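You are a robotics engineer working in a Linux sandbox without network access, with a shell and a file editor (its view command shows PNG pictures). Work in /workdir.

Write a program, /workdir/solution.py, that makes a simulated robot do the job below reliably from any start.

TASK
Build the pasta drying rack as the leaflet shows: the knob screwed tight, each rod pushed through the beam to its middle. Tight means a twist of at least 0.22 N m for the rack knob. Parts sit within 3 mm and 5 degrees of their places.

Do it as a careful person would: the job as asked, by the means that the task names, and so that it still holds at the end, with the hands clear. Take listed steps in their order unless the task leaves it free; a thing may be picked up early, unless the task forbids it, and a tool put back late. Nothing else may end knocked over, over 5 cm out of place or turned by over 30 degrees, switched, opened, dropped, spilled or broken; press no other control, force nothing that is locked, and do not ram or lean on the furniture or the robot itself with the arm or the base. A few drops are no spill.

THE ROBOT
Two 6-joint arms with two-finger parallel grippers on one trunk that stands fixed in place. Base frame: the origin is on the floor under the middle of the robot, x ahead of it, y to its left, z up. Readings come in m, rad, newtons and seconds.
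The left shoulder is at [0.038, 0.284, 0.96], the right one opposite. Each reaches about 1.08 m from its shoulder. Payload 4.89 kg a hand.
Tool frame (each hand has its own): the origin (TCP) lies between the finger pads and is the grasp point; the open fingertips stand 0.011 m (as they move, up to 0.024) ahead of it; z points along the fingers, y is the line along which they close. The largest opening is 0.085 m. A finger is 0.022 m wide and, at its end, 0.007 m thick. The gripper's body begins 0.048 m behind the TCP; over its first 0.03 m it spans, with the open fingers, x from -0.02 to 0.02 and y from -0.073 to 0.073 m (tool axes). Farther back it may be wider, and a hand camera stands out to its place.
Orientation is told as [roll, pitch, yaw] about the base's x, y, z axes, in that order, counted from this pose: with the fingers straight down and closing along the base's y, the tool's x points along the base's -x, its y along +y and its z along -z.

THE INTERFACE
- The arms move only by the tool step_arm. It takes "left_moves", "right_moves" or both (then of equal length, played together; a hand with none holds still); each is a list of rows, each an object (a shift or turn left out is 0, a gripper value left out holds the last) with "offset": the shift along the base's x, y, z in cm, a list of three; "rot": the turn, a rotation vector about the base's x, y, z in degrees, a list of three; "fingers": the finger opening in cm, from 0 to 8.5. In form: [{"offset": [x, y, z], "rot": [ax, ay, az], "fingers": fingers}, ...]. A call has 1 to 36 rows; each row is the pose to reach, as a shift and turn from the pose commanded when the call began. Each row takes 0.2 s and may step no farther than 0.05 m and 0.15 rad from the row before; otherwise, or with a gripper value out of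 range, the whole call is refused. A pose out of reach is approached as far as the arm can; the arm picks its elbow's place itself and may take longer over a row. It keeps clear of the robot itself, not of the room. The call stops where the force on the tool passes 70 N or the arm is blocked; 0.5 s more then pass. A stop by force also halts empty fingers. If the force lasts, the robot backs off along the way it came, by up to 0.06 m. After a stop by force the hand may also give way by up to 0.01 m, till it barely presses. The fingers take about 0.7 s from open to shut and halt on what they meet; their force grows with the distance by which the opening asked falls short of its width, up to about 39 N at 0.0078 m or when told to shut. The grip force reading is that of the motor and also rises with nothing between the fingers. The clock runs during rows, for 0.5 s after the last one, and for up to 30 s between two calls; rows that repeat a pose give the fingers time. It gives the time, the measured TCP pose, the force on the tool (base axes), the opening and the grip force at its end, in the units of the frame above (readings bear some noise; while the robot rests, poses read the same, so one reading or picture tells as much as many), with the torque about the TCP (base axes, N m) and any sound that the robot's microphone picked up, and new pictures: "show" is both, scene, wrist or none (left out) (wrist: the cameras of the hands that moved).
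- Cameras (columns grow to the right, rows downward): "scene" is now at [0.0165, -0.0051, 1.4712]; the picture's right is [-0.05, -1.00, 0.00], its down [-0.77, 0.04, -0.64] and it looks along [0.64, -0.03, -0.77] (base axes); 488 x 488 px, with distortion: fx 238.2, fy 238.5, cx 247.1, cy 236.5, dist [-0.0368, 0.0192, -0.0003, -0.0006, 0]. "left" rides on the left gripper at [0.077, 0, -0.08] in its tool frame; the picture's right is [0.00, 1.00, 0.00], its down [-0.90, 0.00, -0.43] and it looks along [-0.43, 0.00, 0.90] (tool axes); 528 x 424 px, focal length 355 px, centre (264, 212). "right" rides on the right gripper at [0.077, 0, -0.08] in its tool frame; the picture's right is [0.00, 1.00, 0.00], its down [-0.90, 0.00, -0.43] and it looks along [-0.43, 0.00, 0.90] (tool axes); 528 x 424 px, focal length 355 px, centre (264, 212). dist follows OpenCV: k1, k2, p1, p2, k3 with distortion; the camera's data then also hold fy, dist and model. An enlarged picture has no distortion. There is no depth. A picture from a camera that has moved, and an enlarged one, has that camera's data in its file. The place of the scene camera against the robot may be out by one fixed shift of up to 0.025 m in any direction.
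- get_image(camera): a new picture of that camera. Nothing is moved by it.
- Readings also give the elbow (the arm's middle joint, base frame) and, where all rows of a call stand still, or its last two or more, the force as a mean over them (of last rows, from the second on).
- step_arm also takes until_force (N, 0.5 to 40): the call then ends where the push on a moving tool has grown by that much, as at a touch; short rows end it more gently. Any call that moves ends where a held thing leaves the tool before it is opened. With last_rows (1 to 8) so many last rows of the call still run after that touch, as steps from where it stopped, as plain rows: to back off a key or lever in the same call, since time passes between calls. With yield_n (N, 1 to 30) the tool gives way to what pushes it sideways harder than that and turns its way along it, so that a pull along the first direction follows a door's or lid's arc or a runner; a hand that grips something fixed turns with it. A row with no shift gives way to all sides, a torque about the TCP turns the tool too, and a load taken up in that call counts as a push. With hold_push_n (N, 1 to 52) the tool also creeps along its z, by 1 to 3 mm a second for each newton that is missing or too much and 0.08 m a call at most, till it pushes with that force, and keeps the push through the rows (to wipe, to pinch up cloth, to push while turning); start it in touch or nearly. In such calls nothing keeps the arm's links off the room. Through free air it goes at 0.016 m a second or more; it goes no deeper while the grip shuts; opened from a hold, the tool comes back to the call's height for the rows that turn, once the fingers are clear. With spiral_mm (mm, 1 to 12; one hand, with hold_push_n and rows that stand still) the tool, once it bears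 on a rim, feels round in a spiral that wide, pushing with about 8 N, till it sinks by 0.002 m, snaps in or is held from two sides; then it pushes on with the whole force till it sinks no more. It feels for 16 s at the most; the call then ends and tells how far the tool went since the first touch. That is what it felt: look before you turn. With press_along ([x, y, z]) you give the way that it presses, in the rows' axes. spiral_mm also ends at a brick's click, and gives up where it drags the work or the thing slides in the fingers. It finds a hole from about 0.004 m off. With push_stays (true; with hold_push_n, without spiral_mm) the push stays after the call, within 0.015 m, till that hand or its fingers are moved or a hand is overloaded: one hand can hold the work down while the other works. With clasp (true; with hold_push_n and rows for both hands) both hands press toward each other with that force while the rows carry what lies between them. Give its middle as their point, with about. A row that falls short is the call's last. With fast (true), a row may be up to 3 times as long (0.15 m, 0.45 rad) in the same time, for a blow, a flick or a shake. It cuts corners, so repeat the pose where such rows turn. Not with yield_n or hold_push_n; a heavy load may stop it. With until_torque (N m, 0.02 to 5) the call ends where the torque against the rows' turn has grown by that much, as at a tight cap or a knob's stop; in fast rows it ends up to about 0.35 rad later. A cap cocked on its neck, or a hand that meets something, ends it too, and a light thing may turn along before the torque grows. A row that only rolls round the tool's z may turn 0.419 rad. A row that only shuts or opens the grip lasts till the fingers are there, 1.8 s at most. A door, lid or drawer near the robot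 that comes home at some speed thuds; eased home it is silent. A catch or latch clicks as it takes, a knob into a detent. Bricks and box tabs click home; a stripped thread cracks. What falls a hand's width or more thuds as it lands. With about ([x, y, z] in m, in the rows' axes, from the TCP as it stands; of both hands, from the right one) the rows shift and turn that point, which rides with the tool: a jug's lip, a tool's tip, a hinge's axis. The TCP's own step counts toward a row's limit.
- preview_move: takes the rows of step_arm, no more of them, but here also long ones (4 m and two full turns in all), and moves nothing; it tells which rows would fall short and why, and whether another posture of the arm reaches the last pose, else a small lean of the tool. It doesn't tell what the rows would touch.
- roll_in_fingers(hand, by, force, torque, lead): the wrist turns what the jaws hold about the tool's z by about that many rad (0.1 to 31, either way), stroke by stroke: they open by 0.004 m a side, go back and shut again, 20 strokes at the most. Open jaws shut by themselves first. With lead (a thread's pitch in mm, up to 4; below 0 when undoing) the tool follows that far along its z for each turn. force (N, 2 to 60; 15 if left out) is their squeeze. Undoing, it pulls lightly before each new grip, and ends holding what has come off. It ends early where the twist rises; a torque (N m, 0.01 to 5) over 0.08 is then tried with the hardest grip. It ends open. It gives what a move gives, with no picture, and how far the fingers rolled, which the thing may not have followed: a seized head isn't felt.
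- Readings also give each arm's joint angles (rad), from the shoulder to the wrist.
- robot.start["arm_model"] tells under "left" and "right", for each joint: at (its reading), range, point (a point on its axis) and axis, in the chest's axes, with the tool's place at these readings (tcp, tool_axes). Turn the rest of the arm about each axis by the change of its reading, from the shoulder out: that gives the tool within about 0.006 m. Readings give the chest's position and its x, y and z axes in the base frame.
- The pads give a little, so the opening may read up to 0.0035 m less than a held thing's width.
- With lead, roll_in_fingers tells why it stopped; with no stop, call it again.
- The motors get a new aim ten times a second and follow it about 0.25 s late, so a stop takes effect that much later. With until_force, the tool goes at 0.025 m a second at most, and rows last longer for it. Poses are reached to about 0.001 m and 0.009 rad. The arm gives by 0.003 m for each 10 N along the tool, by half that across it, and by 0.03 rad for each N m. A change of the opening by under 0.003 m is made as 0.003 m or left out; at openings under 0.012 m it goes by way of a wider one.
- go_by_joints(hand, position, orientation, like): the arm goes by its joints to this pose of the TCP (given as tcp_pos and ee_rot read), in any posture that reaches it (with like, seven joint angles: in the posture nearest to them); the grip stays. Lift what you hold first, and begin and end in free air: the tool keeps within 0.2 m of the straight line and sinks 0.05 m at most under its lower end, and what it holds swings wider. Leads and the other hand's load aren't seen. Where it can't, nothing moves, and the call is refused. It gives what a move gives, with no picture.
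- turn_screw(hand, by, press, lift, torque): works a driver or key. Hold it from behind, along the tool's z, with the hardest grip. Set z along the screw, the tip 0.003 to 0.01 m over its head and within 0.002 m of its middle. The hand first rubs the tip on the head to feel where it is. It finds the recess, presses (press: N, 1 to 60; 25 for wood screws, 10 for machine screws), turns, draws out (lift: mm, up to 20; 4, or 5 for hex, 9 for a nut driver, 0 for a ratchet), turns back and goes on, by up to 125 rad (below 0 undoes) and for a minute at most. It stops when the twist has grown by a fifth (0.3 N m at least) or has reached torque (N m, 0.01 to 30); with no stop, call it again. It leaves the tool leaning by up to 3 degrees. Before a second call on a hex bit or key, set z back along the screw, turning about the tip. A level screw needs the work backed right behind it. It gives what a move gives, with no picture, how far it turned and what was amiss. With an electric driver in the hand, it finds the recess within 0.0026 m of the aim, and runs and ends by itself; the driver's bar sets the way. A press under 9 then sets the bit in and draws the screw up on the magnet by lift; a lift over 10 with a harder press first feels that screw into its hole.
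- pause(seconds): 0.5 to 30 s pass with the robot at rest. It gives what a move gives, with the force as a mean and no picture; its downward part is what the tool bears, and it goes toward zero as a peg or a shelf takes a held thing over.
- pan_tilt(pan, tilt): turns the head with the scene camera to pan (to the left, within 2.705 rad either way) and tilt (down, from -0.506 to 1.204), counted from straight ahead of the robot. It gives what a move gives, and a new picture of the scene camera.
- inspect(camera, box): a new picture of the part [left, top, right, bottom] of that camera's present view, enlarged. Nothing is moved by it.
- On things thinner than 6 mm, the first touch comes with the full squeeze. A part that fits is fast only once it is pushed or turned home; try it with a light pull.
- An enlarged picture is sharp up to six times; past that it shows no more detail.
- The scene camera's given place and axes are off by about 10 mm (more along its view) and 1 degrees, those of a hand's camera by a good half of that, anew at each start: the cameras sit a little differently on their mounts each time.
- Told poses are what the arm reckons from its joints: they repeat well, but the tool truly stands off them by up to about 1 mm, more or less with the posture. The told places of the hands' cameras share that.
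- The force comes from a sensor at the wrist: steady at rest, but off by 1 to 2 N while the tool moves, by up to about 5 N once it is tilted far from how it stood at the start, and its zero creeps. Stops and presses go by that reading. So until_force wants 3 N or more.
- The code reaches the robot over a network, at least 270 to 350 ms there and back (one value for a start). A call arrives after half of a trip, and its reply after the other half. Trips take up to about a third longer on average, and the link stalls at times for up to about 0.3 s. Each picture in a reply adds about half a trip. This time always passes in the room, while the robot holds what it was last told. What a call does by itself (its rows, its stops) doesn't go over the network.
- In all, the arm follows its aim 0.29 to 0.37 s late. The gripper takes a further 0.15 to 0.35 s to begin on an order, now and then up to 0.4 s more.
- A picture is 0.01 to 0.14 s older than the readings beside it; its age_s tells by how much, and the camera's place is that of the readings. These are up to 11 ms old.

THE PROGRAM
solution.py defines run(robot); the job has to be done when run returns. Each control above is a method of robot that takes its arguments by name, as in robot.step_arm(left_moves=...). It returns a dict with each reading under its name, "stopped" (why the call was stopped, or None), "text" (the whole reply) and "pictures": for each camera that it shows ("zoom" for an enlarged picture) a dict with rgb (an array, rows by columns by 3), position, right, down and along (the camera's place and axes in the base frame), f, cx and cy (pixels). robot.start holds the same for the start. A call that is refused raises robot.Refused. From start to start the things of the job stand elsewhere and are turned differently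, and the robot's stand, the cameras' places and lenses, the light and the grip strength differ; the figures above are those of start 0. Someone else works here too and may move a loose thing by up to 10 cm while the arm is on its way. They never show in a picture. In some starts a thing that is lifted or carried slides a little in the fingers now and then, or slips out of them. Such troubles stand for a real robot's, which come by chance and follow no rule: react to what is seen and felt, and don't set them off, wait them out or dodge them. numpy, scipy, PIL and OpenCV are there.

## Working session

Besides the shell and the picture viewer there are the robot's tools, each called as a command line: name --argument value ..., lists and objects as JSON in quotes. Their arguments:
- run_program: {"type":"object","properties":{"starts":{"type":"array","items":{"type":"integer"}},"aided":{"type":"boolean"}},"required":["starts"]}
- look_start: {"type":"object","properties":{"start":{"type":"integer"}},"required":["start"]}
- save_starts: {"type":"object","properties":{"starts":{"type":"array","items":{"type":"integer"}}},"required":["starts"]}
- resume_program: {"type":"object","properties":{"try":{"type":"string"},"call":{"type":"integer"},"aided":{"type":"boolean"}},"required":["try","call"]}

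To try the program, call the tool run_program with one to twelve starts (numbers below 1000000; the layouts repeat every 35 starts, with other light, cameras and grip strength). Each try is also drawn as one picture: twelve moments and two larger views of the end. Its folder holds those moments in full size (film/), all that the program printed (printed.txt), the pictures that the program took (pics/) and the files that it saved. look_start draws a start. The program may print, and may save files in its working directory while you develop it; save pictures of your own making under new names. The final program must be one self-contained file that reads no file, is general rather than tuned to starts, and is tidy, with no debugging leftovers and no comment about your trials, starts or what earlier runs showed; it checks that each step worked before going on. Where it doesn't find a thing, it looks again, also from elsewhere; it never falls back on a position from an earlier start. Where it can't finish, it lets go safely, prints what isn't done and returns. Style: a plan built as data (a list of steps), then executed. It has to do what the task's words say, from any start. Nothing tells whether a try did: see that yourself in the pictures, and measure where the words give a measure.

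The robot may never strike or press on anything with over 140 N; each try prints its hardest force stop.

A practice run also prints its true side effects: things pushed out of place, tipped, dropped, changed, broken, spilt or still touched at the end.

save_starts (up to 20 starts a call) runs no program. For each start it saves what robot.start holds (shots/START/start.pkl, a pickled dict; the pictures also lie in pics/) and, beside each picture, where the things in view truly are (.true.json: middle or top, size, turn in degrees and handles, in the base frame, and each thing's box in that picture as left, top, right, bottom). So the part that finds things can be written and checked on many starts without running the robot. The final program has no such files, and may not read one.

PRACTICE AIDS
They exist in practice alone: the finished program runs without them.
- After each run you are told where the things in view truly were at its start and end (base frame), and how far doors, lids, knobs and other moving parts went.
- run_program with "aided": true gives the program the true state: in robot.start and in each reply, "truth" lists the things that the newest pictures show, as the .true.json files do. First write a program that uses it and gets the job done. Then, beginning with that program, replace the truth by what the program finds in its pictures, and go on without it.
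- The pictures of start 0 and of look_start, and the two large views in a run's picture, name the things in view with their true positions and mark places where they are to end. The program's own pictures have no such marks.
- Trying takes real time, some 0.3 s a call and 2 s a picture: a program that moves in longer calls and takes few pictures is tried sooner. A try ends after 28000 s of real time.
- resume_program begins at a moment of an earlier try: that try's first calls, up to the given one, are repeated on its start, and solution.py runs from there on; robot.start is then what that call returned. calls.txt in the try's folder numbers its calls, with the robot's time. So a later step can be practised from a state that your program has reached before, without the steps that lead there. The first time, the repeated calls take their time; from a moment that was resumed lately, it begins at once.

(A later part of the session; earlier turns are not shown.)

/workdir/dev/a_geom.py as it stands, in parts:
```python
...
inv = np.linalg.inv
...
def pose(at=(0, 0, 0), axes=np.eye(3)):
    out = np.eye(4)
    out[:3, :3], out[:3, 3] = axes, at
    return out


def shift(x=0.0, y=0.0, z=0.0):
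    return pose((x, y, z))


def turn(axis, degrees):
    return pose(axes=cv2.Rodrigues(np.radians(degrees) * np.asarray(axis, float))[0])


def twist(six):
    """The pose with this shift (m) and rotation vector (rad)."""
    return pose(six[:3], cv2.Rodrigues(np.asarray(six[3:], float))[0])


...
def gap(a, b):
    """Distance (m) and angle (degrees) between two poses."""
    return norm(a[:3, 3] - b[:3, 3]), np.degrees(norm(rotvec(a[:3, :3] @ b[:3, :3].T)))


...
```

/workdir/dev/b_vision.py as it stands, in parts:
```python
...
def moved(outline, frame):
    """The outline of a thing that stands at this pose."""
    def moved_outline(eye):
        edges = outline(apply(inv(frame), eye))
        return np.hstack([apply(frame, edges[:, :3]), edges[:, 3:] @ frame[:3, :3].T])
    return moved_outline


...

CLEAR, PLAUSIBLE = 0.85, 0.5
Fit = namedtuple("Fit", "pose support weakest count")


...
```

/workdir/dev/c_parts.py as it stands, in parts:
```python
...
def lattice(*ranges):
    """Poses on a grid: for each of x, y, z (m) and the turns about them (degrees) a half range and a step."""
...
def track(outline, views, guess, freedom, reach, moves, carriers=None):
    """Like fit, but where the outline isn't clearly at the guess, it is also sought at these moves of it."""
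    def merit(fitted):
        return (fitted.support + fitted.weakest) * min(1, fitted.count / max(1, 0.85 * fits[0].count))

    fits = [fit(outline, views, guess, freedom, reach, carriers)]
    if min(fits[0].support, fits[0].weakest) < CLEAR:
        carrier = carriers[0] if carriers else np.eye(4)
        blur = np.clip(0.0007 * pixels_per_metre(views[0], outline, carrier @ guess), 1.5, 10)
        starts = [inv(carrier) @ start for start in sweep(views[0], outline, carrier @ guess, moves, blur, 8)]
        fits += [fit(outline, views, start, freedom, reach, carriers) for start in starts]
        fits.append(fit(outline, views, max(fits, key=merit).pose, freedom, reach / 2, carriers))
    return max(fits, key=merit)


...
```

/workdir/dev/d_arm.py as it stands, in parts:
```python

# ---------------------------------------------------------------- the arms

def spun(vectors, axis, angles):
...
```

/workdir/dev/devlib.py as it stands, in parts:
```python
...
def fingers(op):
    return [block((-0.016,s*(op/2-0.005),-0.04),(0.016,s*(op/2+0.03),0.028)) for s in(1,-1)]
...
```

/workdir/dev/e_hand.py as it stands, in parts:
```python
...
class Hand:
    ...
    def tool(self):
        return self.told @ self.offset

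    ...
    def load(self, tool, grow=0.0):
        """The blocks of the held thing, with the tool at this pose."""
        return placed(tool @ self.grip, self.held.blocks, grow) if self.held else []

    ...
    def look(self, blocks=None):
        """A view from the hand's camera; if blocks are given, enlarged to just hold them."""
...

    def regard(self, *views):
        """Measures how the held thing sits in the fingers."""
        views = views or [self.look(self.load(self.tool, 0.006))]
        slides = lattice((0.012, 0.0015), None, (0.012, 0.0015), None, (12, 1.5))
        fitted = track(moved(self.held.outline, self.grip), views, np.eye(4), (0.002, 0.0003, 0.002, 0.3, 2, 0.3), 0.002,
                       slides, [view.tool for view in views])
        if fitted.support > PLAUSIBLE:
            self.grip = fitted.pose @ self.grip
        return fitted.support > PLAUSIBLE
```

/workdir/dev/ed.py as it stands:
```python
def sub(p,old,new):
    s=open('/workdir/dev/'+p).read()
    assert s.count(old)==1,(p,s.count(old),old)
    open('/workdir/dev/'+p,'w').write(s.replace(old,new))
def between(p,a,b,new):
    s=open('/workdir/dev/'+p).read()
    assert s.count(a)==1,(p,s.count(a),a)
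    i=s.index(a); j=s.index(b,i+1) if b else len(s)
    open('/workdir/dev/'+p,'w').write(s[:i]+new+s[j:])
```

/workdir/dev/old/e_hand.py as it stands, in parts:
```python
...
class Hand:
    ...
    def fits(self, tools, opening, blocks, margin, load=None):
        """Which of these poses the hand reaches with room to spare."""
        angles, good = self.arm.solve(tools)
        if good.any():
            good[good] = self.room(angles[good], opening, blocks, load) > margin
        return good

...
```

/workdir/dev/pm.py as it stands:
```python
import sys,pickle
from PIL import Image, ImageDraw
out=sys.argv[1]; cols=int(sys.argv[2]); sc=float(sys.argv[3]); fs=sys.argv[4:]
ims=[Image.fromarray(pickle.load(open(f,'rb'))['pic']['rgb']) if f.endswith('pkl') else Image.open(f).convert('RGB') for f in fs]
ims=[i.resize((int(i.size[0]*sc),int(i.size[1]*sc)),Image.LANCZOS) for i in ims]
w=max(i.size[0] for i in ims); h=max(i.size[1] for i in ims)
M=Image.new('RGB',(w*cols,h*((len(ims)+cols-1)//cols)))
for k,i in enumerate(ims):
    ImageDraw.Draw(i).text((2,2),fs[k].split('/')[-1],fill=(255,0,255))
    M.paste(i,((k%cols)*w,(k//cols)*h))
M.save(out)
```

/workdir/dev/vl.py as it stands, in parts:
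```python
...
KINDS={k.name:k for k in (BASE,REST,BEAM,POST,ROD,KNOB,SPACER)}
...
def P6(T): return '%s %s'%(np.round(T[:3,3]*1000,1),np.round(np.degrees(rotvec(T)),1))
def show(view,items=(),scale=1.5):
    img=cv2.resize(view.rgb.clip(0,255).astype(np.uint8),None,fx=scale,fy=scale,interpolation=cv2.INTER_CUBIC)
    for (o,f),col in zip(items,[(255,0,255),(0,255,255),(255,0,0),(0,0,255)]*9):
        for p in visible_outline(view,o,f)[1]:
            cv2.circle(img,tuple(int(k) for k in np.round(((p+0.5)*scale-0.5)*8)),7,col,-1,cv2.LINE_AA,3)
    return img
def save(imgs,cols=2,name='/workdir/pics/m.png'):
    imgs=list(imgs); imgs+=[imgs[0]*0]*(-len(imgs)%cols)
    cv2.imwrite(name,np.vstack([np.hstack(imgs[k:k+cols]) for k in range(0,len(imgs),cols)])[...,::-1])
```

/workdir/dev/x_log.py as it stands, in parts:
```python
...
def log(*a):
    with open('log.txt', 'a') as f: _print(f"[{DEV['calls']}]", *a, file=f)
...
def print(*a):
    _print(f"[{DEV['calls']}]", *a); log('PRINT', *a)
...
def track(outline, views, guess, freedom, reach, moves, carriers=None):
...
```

```bash
cd /workdir/dev; cat x_log.py lg.sh ed.py vl.py b.sh; ls ../runs | tail -20; sed -n 240,262p ../runs/019_start1/calls.txt | cut -c1-220
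```

```text
# ---- dev harness
import pickle, time, os
np.set_printoptions(precision=4, suppress=True, linewidth=200)
DEV = dict(calls=0, pics=0, truth={}, rods=[], bench=None)
def log(*a):
    with open('log.txt', 'a') as f: _print(f"[{DEV['calls']}]", *a, file=f)
def P6(T):
    return 'mm %s deg %s' % (np.round(T[:3, 3] * 1000, 1), np.round(np.degrees(rotvec(T)), 1))
_print = print
def print(*a):
    _print(f"[{DEV['calls']}]", *a); log('PRINT', *a)
_call = Hand.call
def call(self, control, **kw):
    r = _call(self, control, **kw)
    DEV['calls'] += 1
    if control not in ('get_image', 'inspect'):
        opts = ' '.join(f"{k[:11]}={len(v) if 'moves' in k else v}" for k, v in kw.items())
        extra = [l for l in r['text'].split('\n') if not l.startswith(('left_', 'right_', 'clock', 'chest', 'head', 'truth', 'left joints', 'right joints', 'stopped'))]
        log('   ', control, opts, 't', r.get('clock'), 'at', self.read('tcp_pos'), 'F', self.read('mean force') if control == 'pause' else self.read('wrist_force'), 'M', self.read('torque'), 'o', self.read('opening'), self.read('grip_force'), (r['stopped'] or '')[:110], *extra)
    for t in r.get('truth') or []:
        now = (np.array(t['centre']), t['yaw'], t['tilt'])
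        olds = DEV['truth'].setdefault(t['name'], [])
        if not any(norm(o[0] - now[0]) < 0.0015 and abs(wrap(o[1] - now[1])) < 3 and abs(o[2] - now[2]) < 2 for o in olds):
            log('TRUE', t['name'], t['centre'], t['yaw'], t['tilt'])
            DEV['truth'][t['name']] = (olds if t['name'] == 'drying rod' else []) + [now]
    DEV['last'] = r.get('truth')
    return r
Hand.call = call
def draw(view, outline, frame, img, col, scale):
    for p in visible_outline(view, outline, frame)[1]:
        cv2.circle(img, tuple(int(k) for k in np.round(((p + 0.5) * scale - 0.5) * 8)), 6, col, -1, cv2.LINE_AA, 3)
_track = track
def track(outline, views, guess, freedom, reach, moves, carriers=None):
    import sys
    f = _track(outline, views, guess, freedom, reach, moves, carriers)
    v = views[-1]; c = carriers[-1] if carriers else np.eye(4)
    img = cv2.resize(v.rgb.clip(0, 255).astype(np.uint8), None, fx=1.5, fy=1.5, interpolation=cv2.INTER_CUBIC)
    draw(v, outline, c @ guess, img, (0, 255, 255), 1.5); draw(v, outline, c @ f.pose, img, (255, 0, 255), 1.5)
    DEV['pics'] += 1
    who = sys._getframe(1)
    what = who.f_locals['self'].held.name if who.f_code.co_name == 'regard' else outline.__name__[:-8]
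    name = f"f{DEV['calls']:03d}_{DEV['pics']:03d}_{who.f_code.co_name}_{what[:6].strip()}"
    cv2.imwrite(name + '.jpg', img[..., ::-1])
    log('  fit', name, 'S %.2f W %.2f' % (f.support, f.weakest), f.count, 'moved', P6(inv(guess) @ f.pose), '' if carriers else 'at %s %.1f' % (np.round(f.pose[:3, 3], 4), heading(f.pose[:, 0])))
    return f
_look = Hand.look
def look(self, points=None):
    v = _look(self, points)
    b = DEV['bench']
    pickle.dump(dict(png=cv2.imencode('.png', v.rgb.astype(np.uint8))[1], f=v.f, cx=v.centre[0] + 0.5, cy=v.centre[1] + 0.5, camera=v.camera, tool=v.tool, opening=self.opening,
                     side=self.side, grip=self.grip, held=self.held and self.held.name, truth=DEV['last'], rack=b.rack, top=b.top, built=[SEATS.index(s) for s in b.built],
                     loose=[(t.kind.name, t.pose) for t in b.loose]), open(f"v{DEV['calls']:03d}.pkl", 'wb'))
    return v
Hand.look = look
_find_mount = find_mount
def find_mount(shots):
    m, s = _find_mount(shots); log('mount S %.2f' % s, P6(inv(NOMINAL_MOUNT) @ m)); return m, s
_attempt = attempt
def attempt(robot, bench, step):
    DEV['bench'] = bench
    log('STEP', step.title, 't', bench.hands['left'].readings['clock'])
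    KN = lambda k: k and k.name
    pickle.dump(dict(step=step.title, top=bench.top, edges=bench.edges, back=bench.back, rack=bench.rack, built=[SEATS.index(s) for s in bench.built],
                     loose=[(t.kind.name, t.pose) for t in bench.loose], readings={k: v for k, v in bench.hands['left'].readings.items() if k not in ('pictures', 'truth')},
                     hands={s: dict(lens=h.lens and {k: (v.shape if k == 'rgb' else v) for k, v in h.lens.items()}, mount=h.mount, offset=h.offset, aim=h.aim, held=KN(h.held),
                                    grip=h.grip, home=h.home, way_out=h.way_out, steadying=h.steadying) for s, h in bench.hands.items()}), open(f"ck{DEV['calls']:03d}.pkl", 'wb'))
    return _attempt(robot, bench, step)
_stock = Bench.take_stock
def take_stock(self, views):
    m = _stock(self, views)
    log('stock', 'top %.4f' % self.top, 'missing', m, *['%s %s %d;' % (t.kind.name, np.round(t.pose[:3, 3], 3), heading(t.pose[:, 0])) for t in self.loose]); return m
Bench.take_stock = take_stock
_take = take
def take(bench, pick):
    log('take', pick.thing.kind.name, pick.side, 'cost %.1f' % pick.cost, 'opening', pick.grasp.opening, 'spin', P6(pick.spin), 'goal', pick.goal is not None and P6(pick.goal))
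    return _take(bench, pick)
_let_go = Hand.let_go
def let_go(self, opening):
    b = DEV['bench']
    if self.held and b.built and b.built[-1].kind is self.held: log('let go', self.held.name, P6(inv(b.place(b.built[-1])) @ self.tool @ self.grip))
    return _let_go(self, opening)
Hand.let_go = let_go
_Bench = Bench
def restore(robot):
    import zlib, base64
    st = pickle.loads(zlib.decompress(base64.b64decode(STATE)))
    K = {k.name: k for k in (BASE, REST, BEAM, POST, ROD, KNOB, SPACER)}
    class R: start = {**st['readings'], **robot.start}
    b = _Bench(R)
    b.top, b.edges, b.back, b.rack = (st[k] for k in ('top', 'edges', 'back', 'rack'))
    b.built, b.loose = [SEATS[k] for k in st['built']], [Thing(K[n], p) for n, p in st['loose']]
    for s, h in b.hands.items():
        h.__dict__.update(st['hands'][s], robot=robot)
        h.held = K.get(h.held)
        if h.lens: h.lens['rgb'] = np.zeros(h.lens['rgb'], np.uint8)
    DEV['bench'] = b
    return b, [s.title for s in PLAN].index(st['step'])
_run = run
def run(robot):
    global Bench, list
    if 'STATE' in globals():
        b, k = restore(robot)
        if 'experiment' in globals() and experiment(robot, b) is False: return
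        Bench = lambda robot: b
        _list = list
        list = lambda x: _list(x)[k:] if x is PLAN else _list(x)
    _run(robot)
# lg.sh run_start from to [all]
f=/workdir/runs/$1/log.txt
awk -F'[][]' -v a=$2 -v b=$3 '$2>=a && $2<=b' $f | sed 's/step_arm //; s/right_moves/R/; s/left_moves/L/; s/(\(right\|left\) hand).*//; s/  */ /g' | if [ -z "$4" ]; then grep -v '^\[[0-9]*\] \(L=\|R=\|pause\)' ; else sed 's/ M \[[^]]*\] o/ o/'; fi | cut -c1-${W:-170}
def sub(p,old,new):
    s=open('/workdir/dev/'+p).read()
    assert s.count(old)==1,(p,s.count(old),old)
    open('/workdir/dev/'+p,'w').write(s.replace(old,new))
def between(p,a,b,new):
    s=open('/workdir/dev/'+p).read()
    assert s.count(a)==1,(p,s.count(a),a)
    i=s.index(a); j=s.index(b,i+1) if b else len(s)
    open('/workdir/dev/'+p,'w').write(s[:i]+new+s[j:])
"""loads the program's names and saved views"""
import sys,os,pickle,time,glob
G=globals(); exec(compile(''.join(open(f'/workdir/dev/{f}.py').read() for f in 'a_geom b_vision c_parts d_arm e_hand f_find g_bench h_steps'.split()),'sol','exec'),G)
np.set_printoptions(precision=3,suppress=True,linewidth=170)
KINDS={k.name:k for k in (BASE,REST,BEAM,POST,ROD,KNOB,SPACER)}
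def load(p):
    d=pickle.load(open(p if p.startswith('/') else '/workdir/runs/'+p,'rb'))
    v=View(dict(rgb=cv2.imdecode(d['png'],1),f=d['f'],cx=d['cx'],cy=d['cy']),d['camera'],d['tool'],placed(d['tool'],finger_screens(d['opening'])))
    return v,d
def P6(T): return '%s %s'%(np.round(T[:3,3]*1000,1),np.round(np.degrees(rotvec(T)),1))
def show(view,items=(),scale=1.5):
    img=cv2.resize(view.rgb.clip(0,255).astype(np.uint8),None,fx=scale,fy=scale,interpolation=cv2.INTER_CUBIC)
    for (o,f),col in zip(items,[(255,0,255),(0,255,255),(255,0,0),(0,0,255)]*9):
        for p in visible_outline(view,o,f)[1]:
            cv2.circle(img,tuple(int(k) for k in np.round(((p+0.5)*scale-0.5)*8)),7,col,-1,cv2.LINE_AA,3)
    return img
def save(imgs,cols=2,name='/workdir/pics/m.png'):
    imgs=list(imgs); imgs+=[imgs[0]*0]*(-len(imgs)%cols)
    cv2.imwrite(name,np.vstack([np.hstack(imgs[k:k+cols]) for k in range(0,len(imgs),cols)])[...,::-1])
cd /workdir/dev; python build.py a_geom.py b_vision.py c_parts.py d_arm.py e_hand.py f_find.py g_bench.py h_steps.py "$@"; wc -l ../solution.py; date
016_start8
016_start9
017_start10
017_start11
017_start12
017_start13
017_start14
017_start15
017_start16
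017_start17
017_start18
017_start19
018_start0
018_start1
018_start10
018_start7
019_start1
019_start2
019_start3
019_start7
240 694.1 s step_arm
241 700.3 s step_arm
242 701.5 s step_arm
243 703.0 s step_arm
244 704.6 s step_arm
245 706.4 s step_arm
246 706.8 s get_image
247 712.2 s step_arm
248 712.5 s inspect
249 714.3 s step_arm
250 717.1 s step_arm
251 718.9 s step_arm
252 720.9 s step_arm
253 726.8 s step_arm
254 727.1 s get_image
255 729.0 s step_arm
256 730.8 s step_arm
257 732.8 s step_arm
258 734.3 s step_arm
259 735.5 s step_arm
260 741.8 s step_arm
261 743.2 s step_arm
262 746.8 s step_arm
```

```bash
cd /workdir/dev; sh lg.sh 019_start1 240 262 | cut -c1-260
```

```text
[240] TRUE drying rod [0.726, 0.003, 0.99] 118.0 89
[241] TRUE drying rod [0.827, 0.071, 0.992] 115.0 89
[242] let go rod mm [-0.2 -0.7 -0.2] deg [ 0.3 -0. 0.2]
[243] TRUE drying rod [0.827, 0.071, 0.991] 124.0 90
[246] fit f246_040_find_beam_beam S 0.98 W 0.98 422 moved mm [ 0.3 -0.3 -0.4] deg [-0.1 0.1 -0. ] at [0.8037 0.1045 0.9743] -56.2
[246] fit f246_041_rod_offsets_rod S 0.92 W 0.86 150 moved mm [ 0.4 -0.4 -0. ] deg [ 0. 0.3 -0. ] at [0.8264 0.0711 0.9912] 33.8
[246] STEP push the second inner rod to its middle t 706.4
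[246] take rod right cost 1.4 opening 0.028 spin mm [0. 0. 0.] deg [ 0. 0. 180.] goal False
[248] fit f248_042_locate_rod S 0.99 W 0.98 198 moved mm [-0.3 0.1 0.3] deg [0. 0.1 0. ] at [ 0.8452 -0.4299 0.7562] 113.0
[252] TRUE drying rod [0.845, -0.431, 0.817] 24.0 90
[253] TRUE drying rod [0.744, 0.112, 1.071] -164.0 127
[253] TRUE drying rod [0.92, -0.399, 0.757] -157.0 90
[254] fit f254_043_regard_rod S 0.30 W 0.39 181 moved mm [8. 0.1 6.7] deg [-0.1 4.5 -0.4] 
[254] PRINT push the second inner rod to its middle: the rod isn't to be seen in the fingers
[254] STEP free the hands t 726.8
[256] TRUE rack beam [0.805, 0.103, 0.99] -56.0 1
[256] TRUE spacer ring [0.805, 0.103, 1.01] -84.0 1
[256] TRUE drying rod [0.525, -0.039, 0.588] -104.0 165
[256] TRUE rack knob [0.806, 0.103, 1.027] -146.0 1
[256] PRINT free the hands: the rod slipped out of the fingers
[256] STEP free the hands t 730.8
[257] TRUE rack post [0.803, 0.104, 0.884] -146.0 0
[257] TRUE rack beam [0.803, 0.104, 0.99] -56.0 0
[257] TRUE spacer ring [0.803, 0.105, 1.009] -84.0 0
[257] TRUE drying rod [0.404, -0.097, 0.005] -67.0 90
[257] TRUE rack knob [0.803, 0.104, 1.027] -146.0 0
[259] STEP find the parts t 735.5
```

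```bash
cd /workdir/runs/019_start1; ls | grep -v '^f[0-9]\|^v[0-9]\|^ck' ; ls film; ls pics | tail -5; cd /workdir/dev; W=300 sh lg.sh 019_start1 246 258 all; grep -n "TRUE drying" ../runs/019_start1/log.txt | cut -c1-120 | head -40
```

```text
calls.txt
film
film.png
log.txt
pics
printed.txt
solution.py
00_0s.png
01_37s.png
02_104s.png
03_147s.png
04_207s.png
05_291s.png
06_549s.png
07_782s.png
08_964s.png
09_1131s.png
10_1396s.png
11_1560s.png
615_left.png
617_left.json
617_left.png
623_zoom.json
623_zoom.png
[246] fit f246_040_find_beam_beam S 0.98 W 0.98 422 moved mm [ 0.3 -0.3 -0.4] deg [-0.1 0.1 -0. ] at [0.8037 0.1045 0.9743] -56.2
[246] fit f246_041_rod_offsets_rod S 0.92 W 0.86 150 moved mm [ 0.4 -0.4 -0. ] deg [ 0. 0.3 -0. ] at [0.8264 0.0711 0.9912] 33.8
[246] STEP push the second inner rod to its middle t 706.4
[246] take rod right cost 1.4 opening 0.028 spin mm [0. 0. 0.] deg [ 0. 0. 180.] goal False
[247] R=20 t 712.2 at [ 0.8125 -0.3529 0.8446] F [ 0.7 -0.1 0.5] o 0.0848 0.0 
[248] fit f248_042_locate_rod S 0.99 W 0.98 198 moved mm [-0.3 0.1 0.3] deg [0. 0.1 0. ] at [ 0.8452 -0.4299 0.7562] 113.0
[249] R=3 t 714.3 at [ 0.8201 -0.3714 0.8043] F [ 0.6 -0.1 0.4] o 0.0275 0.2 
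[250] R=4 until_force=6 t 717.1 at [ 0.8262 -0.385 0.7725] F [0.3 0.7 0.3] o 0.0275 0.0 
[251] R=1 t 718.9 at [ 0.8262 -0.385 0.7725] F [0.4 0.8 0. ] o 0.0101 37.1 
[252] R=5 t 720.9 at [ 0.8257 -0.3849 0.8327] F [ 0.4 0.3 -0.4] o 0.0101 37.2 
[252] TRUE drying rod [0.845, -0.431, 0.817] 24.0 90
[253] R=24 t 726.8 at [0.7069 0.0872 1.1173] F [ 1.3 -0.6 -0.2] o 0.0101 36.8 
[253] TRUE drying rod [0.744, 0.112, 1.071] -164.0 127
[253] TRUE drying rod [0.92, -0.399, 0.757] -157.0 90
[254] fit f254_043_regard_rod S 0.30 W 0.39 181 moved mm [8. 0.1 6.7] deg [-0.1 4.5 -0.4] 
[254] PRINT push the second inner rod to its middle: the rod isn't to be seen in the fingers
[254] STEP free the hands t 726.8
[255] R=1 t 729.0 at [0.707 0.087 1.1173] F [ 1. -0.5 -0.1] o 0.0101 36.3 
[256] R=24 t 730.8 at [ 0.7706 -0.0009 1.0845] F [ 1.2 -0.2 -0.4] o 0.0 29.8 stopped in row 4 
[256] TRUE rack beam [0.805, 0.103, 0.99] -56.0 1
[256] TRUE spacer ring [0.805, 0.103, 1.01] -84.0 1
[256] TRUE drying rod [0.525, -0.039, 0.588] -104.0 165
[256] TRUE rack knob [0.806, 0.103, 1.027] -146.0 1
[256] PRINT free the hands: the rod slipped out of the fingers
[256] STEP free the hands t 730.8
[257] L=1 t 732.8 at [0.8045 0.1037 0.8811] F [-1.2 -1.6 -1.5] o 0.0608 0.0 heard: thud
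[257] TRUE rack post [0.803, 0.104, 0.884] -146.0 0
[257] TRUE rack beam [0.803, 0.104, 0.99] -56.0 0
[257] TRUE spacer ring [0.803, 0.105, 1.009] -84.0 0
[257] TRUE drying rod [0.404, -0.097, 0.005] -67.0 90
[257] TRUE rack knob [0.803, 0.104, 1.027] -146.0 0
[258] L=3 t 734.3 at [0.7712 0.1523 0.8912] F [-1.2 -1.6 -1.9] o 0.0608 0.2 
8:[1] TRUE drying rod [0.808, -0.446, 0.757] 23.0 90
9:[1] TRUE drying rod [0.845, -0.431, 0.757] 23.0 90
10:[1] TRUE drying rod [0.882, -0.415, 0.757] 23.0 90
11:[1] TRUE drying rod [0.919, -0.4, 0.757] 23.0 90
12:[1] TRUE drying rod [0.956, -0.384, 0.757] 23.0 90
13:[1] TRUE drying rod [0.993, -0.368, 0.757] 23.0 90
330:[229] TRUE drying rod [0.808, -0.446, 0.817] 23.0 90
332:[230] TRUE drying rod [0.793, 0.048, 1.103] 128.0 90
336:[232] TRUE drying rod [0.692, -0.019, 1.05] 121.0 90
338:[233] TRUE drying rod [0.693, -0.018, 0.981] 121.0 90
340:[234] TRUE drying rod [0.707, -0.008, 0.981] 121.0 90
344:[236] TRUE drying rod [0.712, -0.004, 0.99] 118.0 89
346:[237] TRUE drying rod [0.713, -0.006, 0.99] 118.0 89
350:[240] TRUE drying rod [0.726, 0.003, 0.99] 118.0 89
352:[241] TRUE drying rod [0.827, 0.071, 0.992] 115.0 89
356:[243] TRUE drying rod [0.827, 0.071, 0.991] 124.0 90
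369:[252] TRUE drying rod [0.845, -0.431, 0.817] 24.0 90
371:[253] TRUE drying rod [0.744, 0.112, 1.071] -164.0 127
372:[253] TRUE drying rod [0.92, -0.399, 0.757] -157.0 90
380:[256] TRUE drying rod [0.525, -0.039, 0.588] -104.0 165
388:[257] TRUE drying rod [0.404, -0.097, 0.005] -67.0 90
421:[282] TRUE drying rod [0.919, -0.398, 0.796] 139.0 109
423:[283] TRUE drying rod [0.746, 0.112, 1.079] -123.0 111
427:[285] TRUE drying rod [0.645, 0.048, 1.045] -101.0 100
429:[286] TRUE drying rod [0.646, 0.049, 0.976] -101.0 100
431:[287] TRUE drying rod [0.659, 0.058, 0.976] -101.0 100
435:[289] TRUE drying rod [0.667, 0.062, 0.991] -53.0 89
437:[290] TRUE drying rod [0.681, 0.07, 0.991] -53.0 89
439:[291] TRUE drying rod [0.781, 0.138, 0.992] -52.0 89
443:[293] TRUE drying rod [0.781, 0.138, 0.991] -56.0 90
456:[302] TRUE drying rod [0.956, -0.384, 0.816] 23.0 90
458:[303] TRUE drying rod [0.814, 0.015, 1.101] 119.0 89
462:[305] TRUE drying rod [0.715, -0.051, 1.05] 120.0 89
464:[306] TRUE drying rod [0.715, -0.051, 0.981] 120.0 89
466:[307] TRUE drying rod [0.825, 0.071, 0.991] 123.0 90
467:[307] TRUE drying rod [0.73, -0.041, 0.982] 120.0 89
471:[309] TRUE drying rod [0.735, -0.038, 0.99] 120.0 90
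476:[313] TRUE drying rod [0.748, -0.028, 0.991] 120.0 90
478:[314] TRUE drying rod [0.849, 0.039, 0.992] 120.0 89
482:[316] TRUE drying rod [0.849, 0.039, 0.991] 124.0 90
```

```bash
cd /workdir/dev; W=220 sh lg.sh 019_start1 259 304 all | grep -v "TRUE rack\|TRUE spacer"; python pm.py /workdir/pics/m.png 2 0.8 $(ls ../runs/019_start1/pics/*.png | awk -F/ '{split($NF,a,"_"); if (a[1]>=246 && a[1]<=256) print}')
```

```text
[259] L=1 t 735.5 at [0.7714 0.1523 0.8912] F [-1.2 -1.5 -1.8] o 0.0608 0.1 
[259] STEP find the parts t 735.5
[260] L=26 t 741.8 at [0.4999 0.551 1.1001] F [ 0.1 -0.1 -1.6] o 0.0851 0.1 
[261] L=2 t 743.2 at [0.5004 0.551 1.1 ] F [ 0.4 0. -1.8] o 0.0851 0.0 
[262] R=13 t 746.8 at [ 0.76 -0.3305 1.1408] F [ 0.4 -1. -0.1] o 0.0851 0.0 
[264] R=14 t 751.1 at [ 0.5002 -0.5508 1.1002] F [0.6 0. 0. ] o 0.0851 0.1 
[265] L=14 t 754.9 at [0.7592 0.332 1.1398] F [ 0.1 -0.2 -1.7] o 0.0851 0.0 
[267] L=12 t 758.8 at [0.7208 0.031 1.1399] F [ 0. -0.2 -1.5] o 0.0851 0.0 
[268] stock top 0.7388 missing [] rod rest [ 0.897 -0.405 0.739] 112; rod [ 0.92 -0.398 0.756] 112; rod [ 0.956 -0.383 0.756] 112; rod [ 0.882 -0.414 0.756] 112; rod [ 0.993 -0.367 0.756] 112; rod [ 0.864 -0.34 0.756] 23
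[268] STEP choose a site for the rack t 758.8
[268] STEP clear the site t 758.8
[268] STEP set the base on the site t 758.8
[268] STEP lay the parts ready t 758.8
[268] STEP push the second inner rod to its middle t 758.8
[269] L=12 t 764.4 at [0.8041 0.1034 1.1305] F [ 0.4 -0.9 -1.4] o 0.0851 0.1 
[270] fit f270_044_find_beam_beam S 0.90 W 0.87 132 moved mm [ 0.6 -1.9 0.3] deg [-0. -0.1 0.1] at [0.8025 0.103 0.9745] -56.1
[271] L=26 t 771.4 at [0.8289 0.4032 0.8961] F [-0.3 -3. -0.5] o 0.0605 0.0 
[272] L=12 t 774.8 at [0.7601 0.1695 0.8938] F [-1.4 -1.5 -1.8] o 0.0605 0.0 
[273] L=19 until_force=3 t 779.6 at [0.8043 0.1045 0.8791] F [-1.5 -1.8 -1.5] o 0.0605 0.1 
[274] L=1 t 781.5 at [0.8042 0.1044 0.8791] F [-2. -2.2 -1.4] o 0.0239 37.1 
[274] take rod right cost 1.2 opening 0.028 spin mm [0. 0. 0.] deg [0. 0. 0.] goal False
[275] R=15 t 785.5 at [ 0.7867 -0.3732 0.8448] F [1.3 0.3 0.4] o 0.0851 0.0 
[276] fit f276_045_locate_rod S 0.53 W 0.51 112 moved mm [ -0.2 -11. -0.5] deg [ 0. -1.3 2.3] at [ 0.8678 -0.3504 0.7554] 25.4
[276] take rod right cost 1.4 opening 0.028 spin mm [0. 0. 0.] deg [ 0. 0. 180.] goal False
[277] R=19 t 791.3 at [ 0.8869 -0.3215 0.8445] F [0.8 0.6 0. ] o 0.0851 0.0 
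[278] fit f278_046_locate_rod S 0.98 W 0.97 192 moved mm [0. 0.4 0.5] deg [-0. 0.1 0.1] at [ 0.9197 -0.398 0.7564] 113.0
[279] R=3 t 794.1 at [ 0.8946 -0.3394 0.8046] F [0.7 0.3 0.7] o 0.0275 0.1 
[280] R=4 until_force=6 t 796.9 at [ 0.9002 -0.3536 0.773 ] F [ 0.3 -0.1 0.3] o 0.0275 0.1 
[281] R=1 t 798.5 at [ 0.9001 -0.3535 0.773 ] F [0.2 0. 0.3] o 0.0101 37.0 
[282] R=6 t 800.7 at [ 0.9 -0.3533 0.8328] F [ 0.7 0.6 -0.6] o 0.0101 37.1 
[282] TRUE drying rod [0.919, -0.398, 0.796] 139.0 109
[283] R=23 t 806.4 at [0.7063 0.0857 1.1176] F [ 0.7 -0.4 -0.5] o 0.0101 36.7 
[283] TRUE drying rod [0.746, 0.112, 1.079] -123.0 111
[284] fit f284_047_regard_rod S 0.51 W 0.57 150 moved mm [-0.5 -1.2 10.4] deg [ 0.2 11.6 1.4] 
[284] fit f284_048_find_beam_beam S 0.99 W 0.99 358 moved mm [-1.3 1.9 0.1] deg [ 0.1 -0.1 0. ] at [0.8034 0.1051 0.9746] -56.1
[285] R=7 t 809.9 at [0.6006 0.0176 1.0738] F [ 1.4 -0.1 0.1] o 0.0101 37.0 
[285] TRUE drying rod [0.645, 0.048, 1.045] -101.0 100
[286] R=4 t 811.7 at [0.6012 0.0182 1.0052] F [ 1.9 0. -0.2] o 0.0101 36.7 
[286] TRUE drying rod [0.646, 0.049, 0.976] -101.0 100
[287] R=3 t 813.2 at [0.6146 0.0277 1.0045] F [ 1.2 -0.6 -0.5] o 0.0101 36.1 
[287] TRUE drying rod [0.659, 0.058, 0.976] -101.0 100
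[288] fit f288_049_regard_rod S 0.93 W 0.89 184 moved mm [-5.1 0.1 -1.9] deg [-2.3 10. 0.2] 
[288] fit f288_050_find_beam_beam S 1.00 W 1.00 42 moved mm [-0.4 0. -0. ] deg [-0. 0. 0.] at [0.8031 0.1054 0.9746] -56.1
[289] R=5 t 816.3 at [0.618 0.0299 1.0093] F [ 2.4 -0.6 0. ] o 0.0101 36.9 
[289] TRUE drying rod [0.667, 0.062, 0.991] -53.0 89
[290] R=6 until_force=5 t 818.5 at [0.6315 0.0385 1.0093] F [ 1.7 0. -0.3] o 0.0101 36.1 
[290] TRUE drying rod [0.681, 0.07, 0.991] -53.0 89
[291] R=26 until_force=10 t 824.7 at [0.7321 0.1061 1.0102] F [2. 0.4 0. ] o 0.0101 36.2 
[291] TRUE drying rod [0.781, 0.138, 0.992] -52.0 89
[292] R=1 until_force=10 t 825.9 at [0.7321 0.1061 1.0102] F [ 2.1 0.3 -0.1] o 0.0101 36.3 
[292] let go rod mm [ 0.1 -0.3 -0.5] deg [-0.1 -0. -0.1]
[293] R=1 t 827.7 at [0.7321 0.1061 1.0102] F [1.7 0.2 0.3] o 0.0275 0.1 
[293] TRUE drying rod [0.781, 0.138, 0.991] -56.0 90
[294] R=3 t 829.2 at [0.6946 0.0826 1.0507] F [ 2.7 -0.2 -0.3] o 0.0275 0.0 
[295] R=6 t 831.5 at [0.7052 0.0871 1.1168] F [ 1. -0.2 -0.6] o 0.0851 0.1 
[296] fit f296_051_find_beam_beam S 0.98 W 0.98 388 moved mm [ 0.2 -0.2 -0.2] deg [-0. 0.1 -0. ] at [0.8031 0.1052 0.9744] -56.1
[296] fit f296_052_rod_offsets_rod S 0.92 W 0.82 162 moved mm [-0.2 -0. -0.2] deg [-0. 0.6 0. ] at [0.7805 0.1381 0.9912] 33.9
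[296] STEP push the first middle rod to its middle t 831.5
[296] take rod right cost 1.4 opening 0.028 spin mm [0. 0. 0.] deg [ 0. 0. 180.] goal False
[297] R=24 t 838.4 at [ 0.9233 -0.3056 0.8451] F [0.8 0.5 0.6] o 0.0851 0.0 
[298] fit f298_053_locate_rod S 1.00 W 0.99 190 moved mm [-0.1 0.6 0.5] deg [0. 0.1 0. ] at [ 0.9557 -0.3831 0.7563] 113.0
[299] R=3 t 841.2 at [ 0.9304 -0.3245 0.8039] F [0.8 0.8 0.4] o 0.0275 0.0 
[300] R=4 until_force=6 t 844.0 at [ 0.9364 -0.3384 0.7723] F [ 1. 0.6 -0.2] o 0.0275 0.1 
[301] R=1 t 845.8 at [ 0.9365 -0.3384 0.7724] F [1.4 0.6 0.1] o 0.0101 36.8 
[302] R=6 t 847.9 at [ 0.9364 -0.3387 0.8319] F [ 0.5 0.4 -0.4] o 0.0101 36.8 
[302] TRUE drying rod [0.956, -0.384, 0.816] 23.0 90
[303] R=26 t 854.2 at [ 0.7729 -0.012 1.1162] F [ 1.6 -0.1 0.2] o 0.0101 36.8 
[303] TRUE drying rod [0.814, 0.015, 1.101] 119.0 89
[304] fit f304_054_regard_rod S 0.92 W 0.94 180 moved mm [ 0. 0. -0.3] deg [ 0. -0.2 0. ] 
[304] fit f304_055_find_beam_beam S 0.98 W 0.98 244 moved mm [-0.1 0.2 -0.2] deg [-0.1 0.1 0. ] at [0.8032 0.1054 0.9742] -56.1Traceback (most recent call last):
  File "/workdir/dev/pm.py", line 6, in <module>
    w=max(i.size[0] for i in ims); h=max(i.size[1] for i in ims)
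ValueError: max() iterable argument is empty
```

```bash
cd /workdir/dev; cat > t_stat.py <<'E'
import sys,glob,re,collections
import numpy as np
d=collections.defaultdict(list)
for g in sys.argv[1:]:
  for f in sorted(glob.glob(f'/workdir/runs/{g}/log.txt')):
    for l in open(f):
        m=re.search(r'fit f(\d+)_\d+_(\S+) S (\S+) W (\S+) (\d+)',l)
        if m: d[m[2]].append((float(m[3]),float(m[4]),int(m[5]),f.split('/')[-2][:3]+'_'+f.split('/')[-2][9:]+':'+m[1]))
for k,v in sorted(d.items()):
    a=np.array([x[:3] for x in v]); v.sort(key=lambda x:min(x[:2]))
    print(f'{k:20s} n={len(v):3d} med S {np.median(a[:,0]):.2f} W {np.median(a[:,1]):.2f} cnt {np.median(a[:,2]):.0f} worst:',' '.join(f'{x[0]:.2f}/{x[1]:.2f}({x[3]})' for x in v[:4]))
E
python t_stat.py '019_*'; cat t_slide.py
```

```text
aim_at_socket_base   n=  5 med S 0.90 W 0.74 cnt 224 worst: 0.85/0.57(019_1:119) 0.90/0.66(019_7:096) 0.90/0.74(019_2:100) 0.90/0.80(019_1:110)
find_beam_beam       n= 85 med S 0.98 W 0.98 cnt 138 worst: 0.75/1.00(019_2:274) 0.79/1.00(019_2:342) 0.85/1.00(019_2:249) 0.89/0.86(019_1:532)
locate_base          n= 12 med S 0.96 W 0.97 cnt 274 worst: 0.76/0.69(019_2:074) 0.80/0.76(019_2:030) 0.92/0.92(019_1:095) 0.93/0.96(019_1:084)
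locate_beam          n=  8 med S 1.00 W 1.00 cnt 180 worst: 0.37/0.07(019_1:126) 0.95/0.93(019_2:106) 0.96/0.97(019_2:034) 1.00/1.00(019_1:035)
locate_knob          n=  8 med S 0.98 W 0.97 cnt 99 worst: 0.94/0.91(019_2:146) 0.97/0.95(019_7:046) 0.97/0.96(019_1:173) 0.98/0.97(019_2:060)
locate_post          n=  8 med S 0.98 W 0.98 cnt 244 worst: 0.98/0.79(019_2:090) 0.94/0.97(019_1:047) 0.95/0.96(019_2:046) 0.97/0.98(019_7:034)
locate_rod           n= 41 med S 0.98 W 0.97 cnt 198 worst: 0.75/0.42(019_1:540) 0.55/0.44(019_1:453) 0.47/0.44(019_1:498) 0.67/0.46(019_1:366)
locate_spacer        n=  6 med S 0.87 W 0.81 cnt 96 worst: 0.76/0.73(019_1:155) 0.80/0.74(019_1:071) 0.86/0.80(019_7:138) 0.88/0.82(019_3:117)
regard_base          n=  4 med S 0.91 W 0.89 cnt 163 worst: 0.89/0.85(019_2:080) 0.87/0.86(019_1:090) 0.92/0.93(019_3:067) 0.92/0.92(019_7:077)
regard_beam          n= 14 med S 1.00 W 0.99 cnt 78 worst: 0.95/0.92(019_3:101) 0.97/0.96(019_1:148) 0.97/0.97(019_1:151) 0.98/0.98(019_2:124)
regard_knob          n= 12 med S 0.90 W 0.87 cnt 82 worst: 0.86/0.79(019_3:143) 0.84/0.80(019_7:162) 0.88/0.83(019_3:149) 0.88/0.85(019_2:066)
regard_post          n= 13 med S 0.99 W 0.99 cnt 101 worst: 0.97/0.93(019_2:100) 0.96/0.96(019_1:107) 0.99/0.96(019_3:087) 0.97/0.98(019_7:096)
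regard_rod           n= 47 med S 0.96 W 0.94 cnt 178 worst: 0.30/0.39(019_1:254) 0.51/0.57(019_1:284) 0.75/0.81(019_1:356) 0.93/0.84(019_2:298)
regard_spacer        n= 10 med S 0.94 W 0.91 cnt 99 worst: 0.84/0.79(019_7:064) 0.90/0.87(019_2:134) 0.92/0.89(019_2:140) 0.94/0.89(019_3:129)
rod_offsets_rod      n= 41 med S 0.97 W 0.95 cnt 150 worst: 0.89/0.65(019_2:355) 0.92/0.82(019_1:296) 0.92/0.86(019_1:246) 0.89/0.89(019_2:260)
sight_crown          n= 12 med S 0.81 W 0.79 cnt 363 worst: 0.68/0.61(019_1:183) 0.76/0.67(019_2:156) 0.81/0.73(019_3:147) 0.80/0.73(019_7:148)
sight_knob           n=  4 med S 0.93 W 0.92 cnt 239 worst: 0.87/0.80(019_1:199) 0.91/0.90(019_3:162) 0.95/0.94(019_2:173) 0.95/0.95(019_7:183)
from vl import *
rng=np.random.default_rng(1)
FR=(0.002,0.0003,0.002,0.3,2,0.3)
def reg(k,v,grip):
    return track(moved(k.outline,grip),[v],np.eye(4),FR,0.002,lattice((0.012,0.0015),None,(0.012,0.0015),None,(12,1.5)),[v.tool])
res={}
files=sorted(f for pat in sys.argv[2:] for f in glob.glob('/workdir/runs/'+pat+'/v*.pkl'))
done={}
for p in files:
    d=pickle.load(open(p,'rb'))
    n=int(p[-7:-4])
    if not d['held'] or not glob.glob(os.path.dirname(p)+'/f%03d_*regard*'%n) or (sys.argv[1]!='all' and d['held'][:4]!=sys.argv[1][:4]): continue
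    if d['held']=='rod' and d['f']>400: continue
    key=(os.path.dirname(p),d['held']); done[key]=done.get(key,0)+1
    if done[key]>3: continue
    v,d=load(p); k=KINDS[d['held']]
    t0=time.time(); f0=reg(k,v,d['grip']); g=f0.pose@d['grip']
    out=[]
    for i in range(4):
        e=twist([rng.uniform(-.006,.006),0,rng.uniform(-.006,.006),0,np.radians(rng.uniform(-6,6)),0])
        f=reg(k,v,inv(e)@g); err=inv(g)@f.pose@inv(e)@g
        dd,aa=gap(err,np.eye(4)); out.append('%.1f/%.1f(%.2f)'%(1000*dd,aa,f.support)+('!' if dd>0.001 or aa>1 else ''))
    print(p[14:],k.name[:4],'S%.2f W%.2f'%(f0.support,f0.weakest),P6(f0.pose) if gap(f0.pose,np.eye(4))[0]>0.002 else '',*out,'%.1fs'%(time.time()-t0),flush=True)
```

```bash
cd /workdir/dev; export OMP_NUM_THREADS=1 OPENBLAS_NUM_THREADS=1; cat > /tmp/e1.py <<'E'
from ed import *
sub('b_vision.py','''CLEAR, PLAUSIBLE = 0.85, 0.5
Fit = namedtuple("Fit", "pose support weakest count")
''','''CLEAR, FAIR, PLAUSIBLE = 0.85, 0.72, 0.5


class Fit(namedtuple("Fit", "pose support weakest count")):
    """A pose, the share of its outline that edges back, that share for the least sure direction, and its points."""

    @property
    def quality(self):
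        return min(self.support, self.weakest)
''')
sub('d_arm.py',"if min(fits[0].support, fits[0].weakest) < CLEAR:","if fits[0].quality < CLEAR:")
between('e_hand.py','    def regard(self, *views):',None,'''    def regard(self, *views):
        """Measures how the held thing sits in the fingers."""
        fitted = find_grip(self.held, self.grip, views or [self.look(self.load(self.tool, 0.006))])
        if fitted.support > PLAUSIBLE:
            self.grip = fitted.pose @ self.grip
        return fitted.support > PLAUSIBLE
''')
sub('d_arm.py','''# ---------------------------------------------------------------- the arms
''','''PINCH = shift(z=0.015)   # where the pads bear on a thing, in the tool's frame


def find_grip(kind, grip, views):
    """How a held thing has moved from this pose in the tool's frame: it may slide between the pads or swing about them."""
    def sought(swing):
        return track(moved(kind.outline, grip), views, PINCH @ turn(Y, swing) @ inv(PINCH), (0.002, 0.0003, 0.002, 0.3, 2, 0.3),
                     0.002, lattice((0.012, 0.0015), None, (0.012, 0.0015), None, (12, 1.5)), [view.tool for view in views])

    best = first = sought(0)
    for swing in (18, -18, 36, -36, 54, -54, 72, -72, 90, -90):
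        if best.quality > (FAIR if best is first else CLEAR):
            break
        other = sought(swing)
        if other.quality > max(best.quality, first.quality + 0.15) and other.count > first.count / 2:
            best = other
    return best


# ---------------------------------------------------------------- the arms
''')
E
python /tmp/e1.py; grep -n "def track" [a-h]_*.py; cat > t_swing.py <<'E'
from vl import *
rng=np.random.default_rng(1)
if sys.argv[1]=='one':
    ims=[]
    for p in sys.argv[2:]:
        v,d=load(p); k=KINDS[d['held']]; t0=time.time(); f=find_grip(k,d['grip'],[v])
        print(p,'S%.2f W%.2f'%(f.support,f.weakest),f.count,P6(inv(PINCH)@f.pose@PINCH),'%.1fs'%(time.time()-t0))
        ims.append(show(v,[(k.outline,v.tool@f.pose@d['grip'])],1.2))
    save(ims); sys.exit()
files=sorted(f for pat in sys.argv[2:] for f in glob.glob('/workdir/runs/'+pat+'/v*.pkl'))
done={}
for p in files:
    d=pickle.load(open(p,'rb'))
    n=int(p[-7:-4])
    if not d['held'] or not glob.glob(os.path.dirname(p)+'/f%03d_*regard*'%n) or (sys.argv[1]!='all' and d['held'][:4]!=sys.argv[1][:4]): continue
    if d['held']=='rod' and d['f']>400: continue
    key=(os.path.dirname(p),d['held']); done[key]=done.get(key,0)+1
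    if done[key]>2: continue
    v,d=load(p); k=KINDS[d['held']]
    t0=time.time(); f0=find_grip(k,d['grip'],[v]); g=f0.pose@d['grip']
    out=[]
    for i in range(3):
        a=rng.uniform(10,45)*rng.choice([1,-1])
        e=PINCH@twist([rng.uniform(-.004,.004),0,rng.uniform(-.006,.006),0,np.radians(a),0])@inv(PINCH)
        f=find_grip(k,inv(e)@g,[v]); err=inv(g)@f.pose@inv(e)@g
        dd,aa=gap(err,np.eye(4)); out.append('[%d] %.1f/%.1f(%.2f)'%(a,1000*dd,aa,f.quality)+('!' if dd>0.001 or aa>1 else ''))
    print(p[14:],k.name[:4],'S%.2f W%.2f'%(f0.support,f0.weakest),P6(f0.pose) if gap(f0.pose,np.eye(4))[0]>0.002 else '',*out,'%.1fs'%(time.time()-t0),flush=True)
E
python t_swing.py one 019_start1/v254.pkl 019_start1/v284.pkl 019_start1/v356.pkl
```

```text
c_parts.py:226:def track(outline, views, guess, freedom, reach, moves, carriers=None):Traceback (most recent call last):
  File "/tmp/e1.py", line 1, in <module>
    from ed import *
ModuleNotFoundError: No module named 'ed'
Traceback (most recent call last):
  File "/workdir/dev/t_swing.py", line 6, in <module>
    v,d=load(p); k=KINDS[d['held']]; t0=time.time(); f=find_grip(k,d['grip'],[v])
                                                       ^^^^^^^^^
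NameError: name 'find_grip' is not defined
```

```bash
cd /workdir/dev; export OMP_NUM_THREADS=1 OPENBLAS_NUM_THREADS=1 PYTHONPATH=/workdir/dev; sed -i "s/sub('d_arm.py',\"if min(fits/sub('c_parts.py',\"if min(fits/" /tmp/e1.py; python /tmp/e1.py && python t_swing.py one 019_start1/v254.pkl 019_start1/v284.pkl 019_start1/v356.pkl
```

```text
Traceback (most recent call last):
  File "/workdir/dev/t_swing.py", line 1, in <module>
    from vl import *
  File "/workdir/dev/vl.py", line 3, in <module>
    G=globals(); exec(compile(''.join(open(f'/workdir/dev/{f}.py').read() for f in 'a_geom b_vision c_parts d_arm e_hand f_find g_bench h_steps'.split()),'sol','exec'),G)
                 ~~~~^^^^^^^^^^^^^^^^^^^^^^^^^^^^^^^^^^^^^^^^^^^^^^^^^^^^^^^^^^^^^^^^^^^^^^^^^^^^^^^^^^^^^^^^^^^^^^^^^^^^^^^^^^^^^^^^^^^^^^^^^^^^^^^^^^^^^^^^^^^^^^^^^^^^^
  File "sol", line 7, in <module>
    d=pickle.load(open(p if p.startswith('/') else '/workdir/runs/'+p,'rb'))
    ^^^^^^
ModuleNotFoundError: No module named 'cv2'
```

View /workdir/pics/m.png

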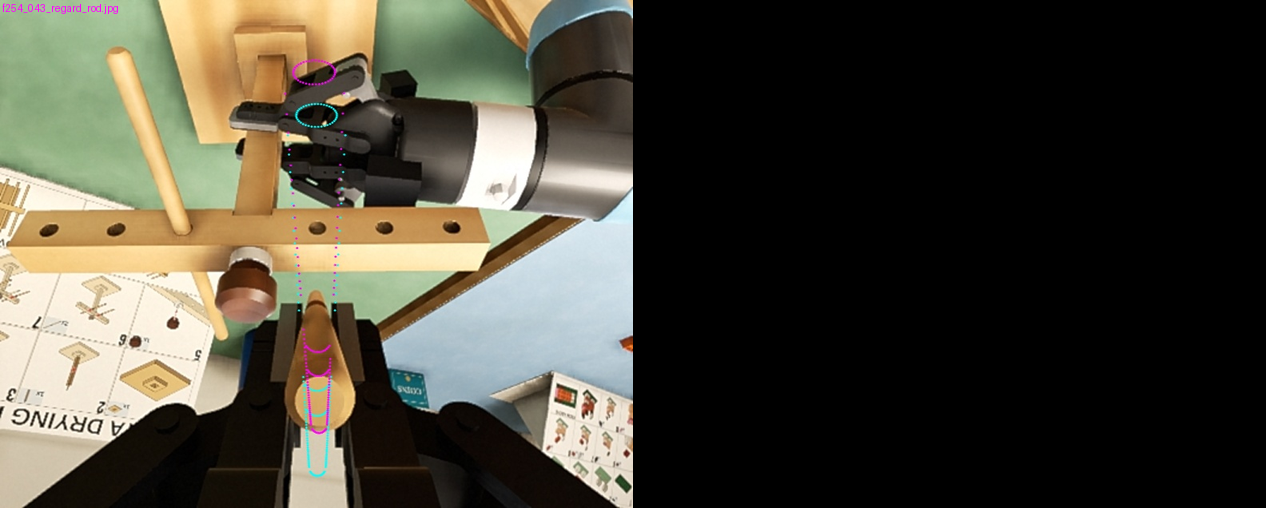

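```bash
cd /workdir/dev; export OMP_NUM_THREADS=1 OPENBLAS_NUM_THREADS=1; grep -c "def find_grip" d_arm.py; python t_swing.py one 019_start1/v254.pkl 019_start1/v284.pkl 019_start1/v356.pkl
```

```text
1
019_start1/v254.pkl S0.95 W0.89 167 [-1.6 -0.   6.3] [ 0.1 36.9  0.2] 1.9s
019_start1/v284.pkl S0.92 W0.88 176 [1.7 0.  7.5] [-0.  21.6 -0. ] 1.0s
019_start1/v356.pkl S1.00 W1.00 72 [ 1.   0.  -1.1] [0.  1.8 0. ] 0.0s
```

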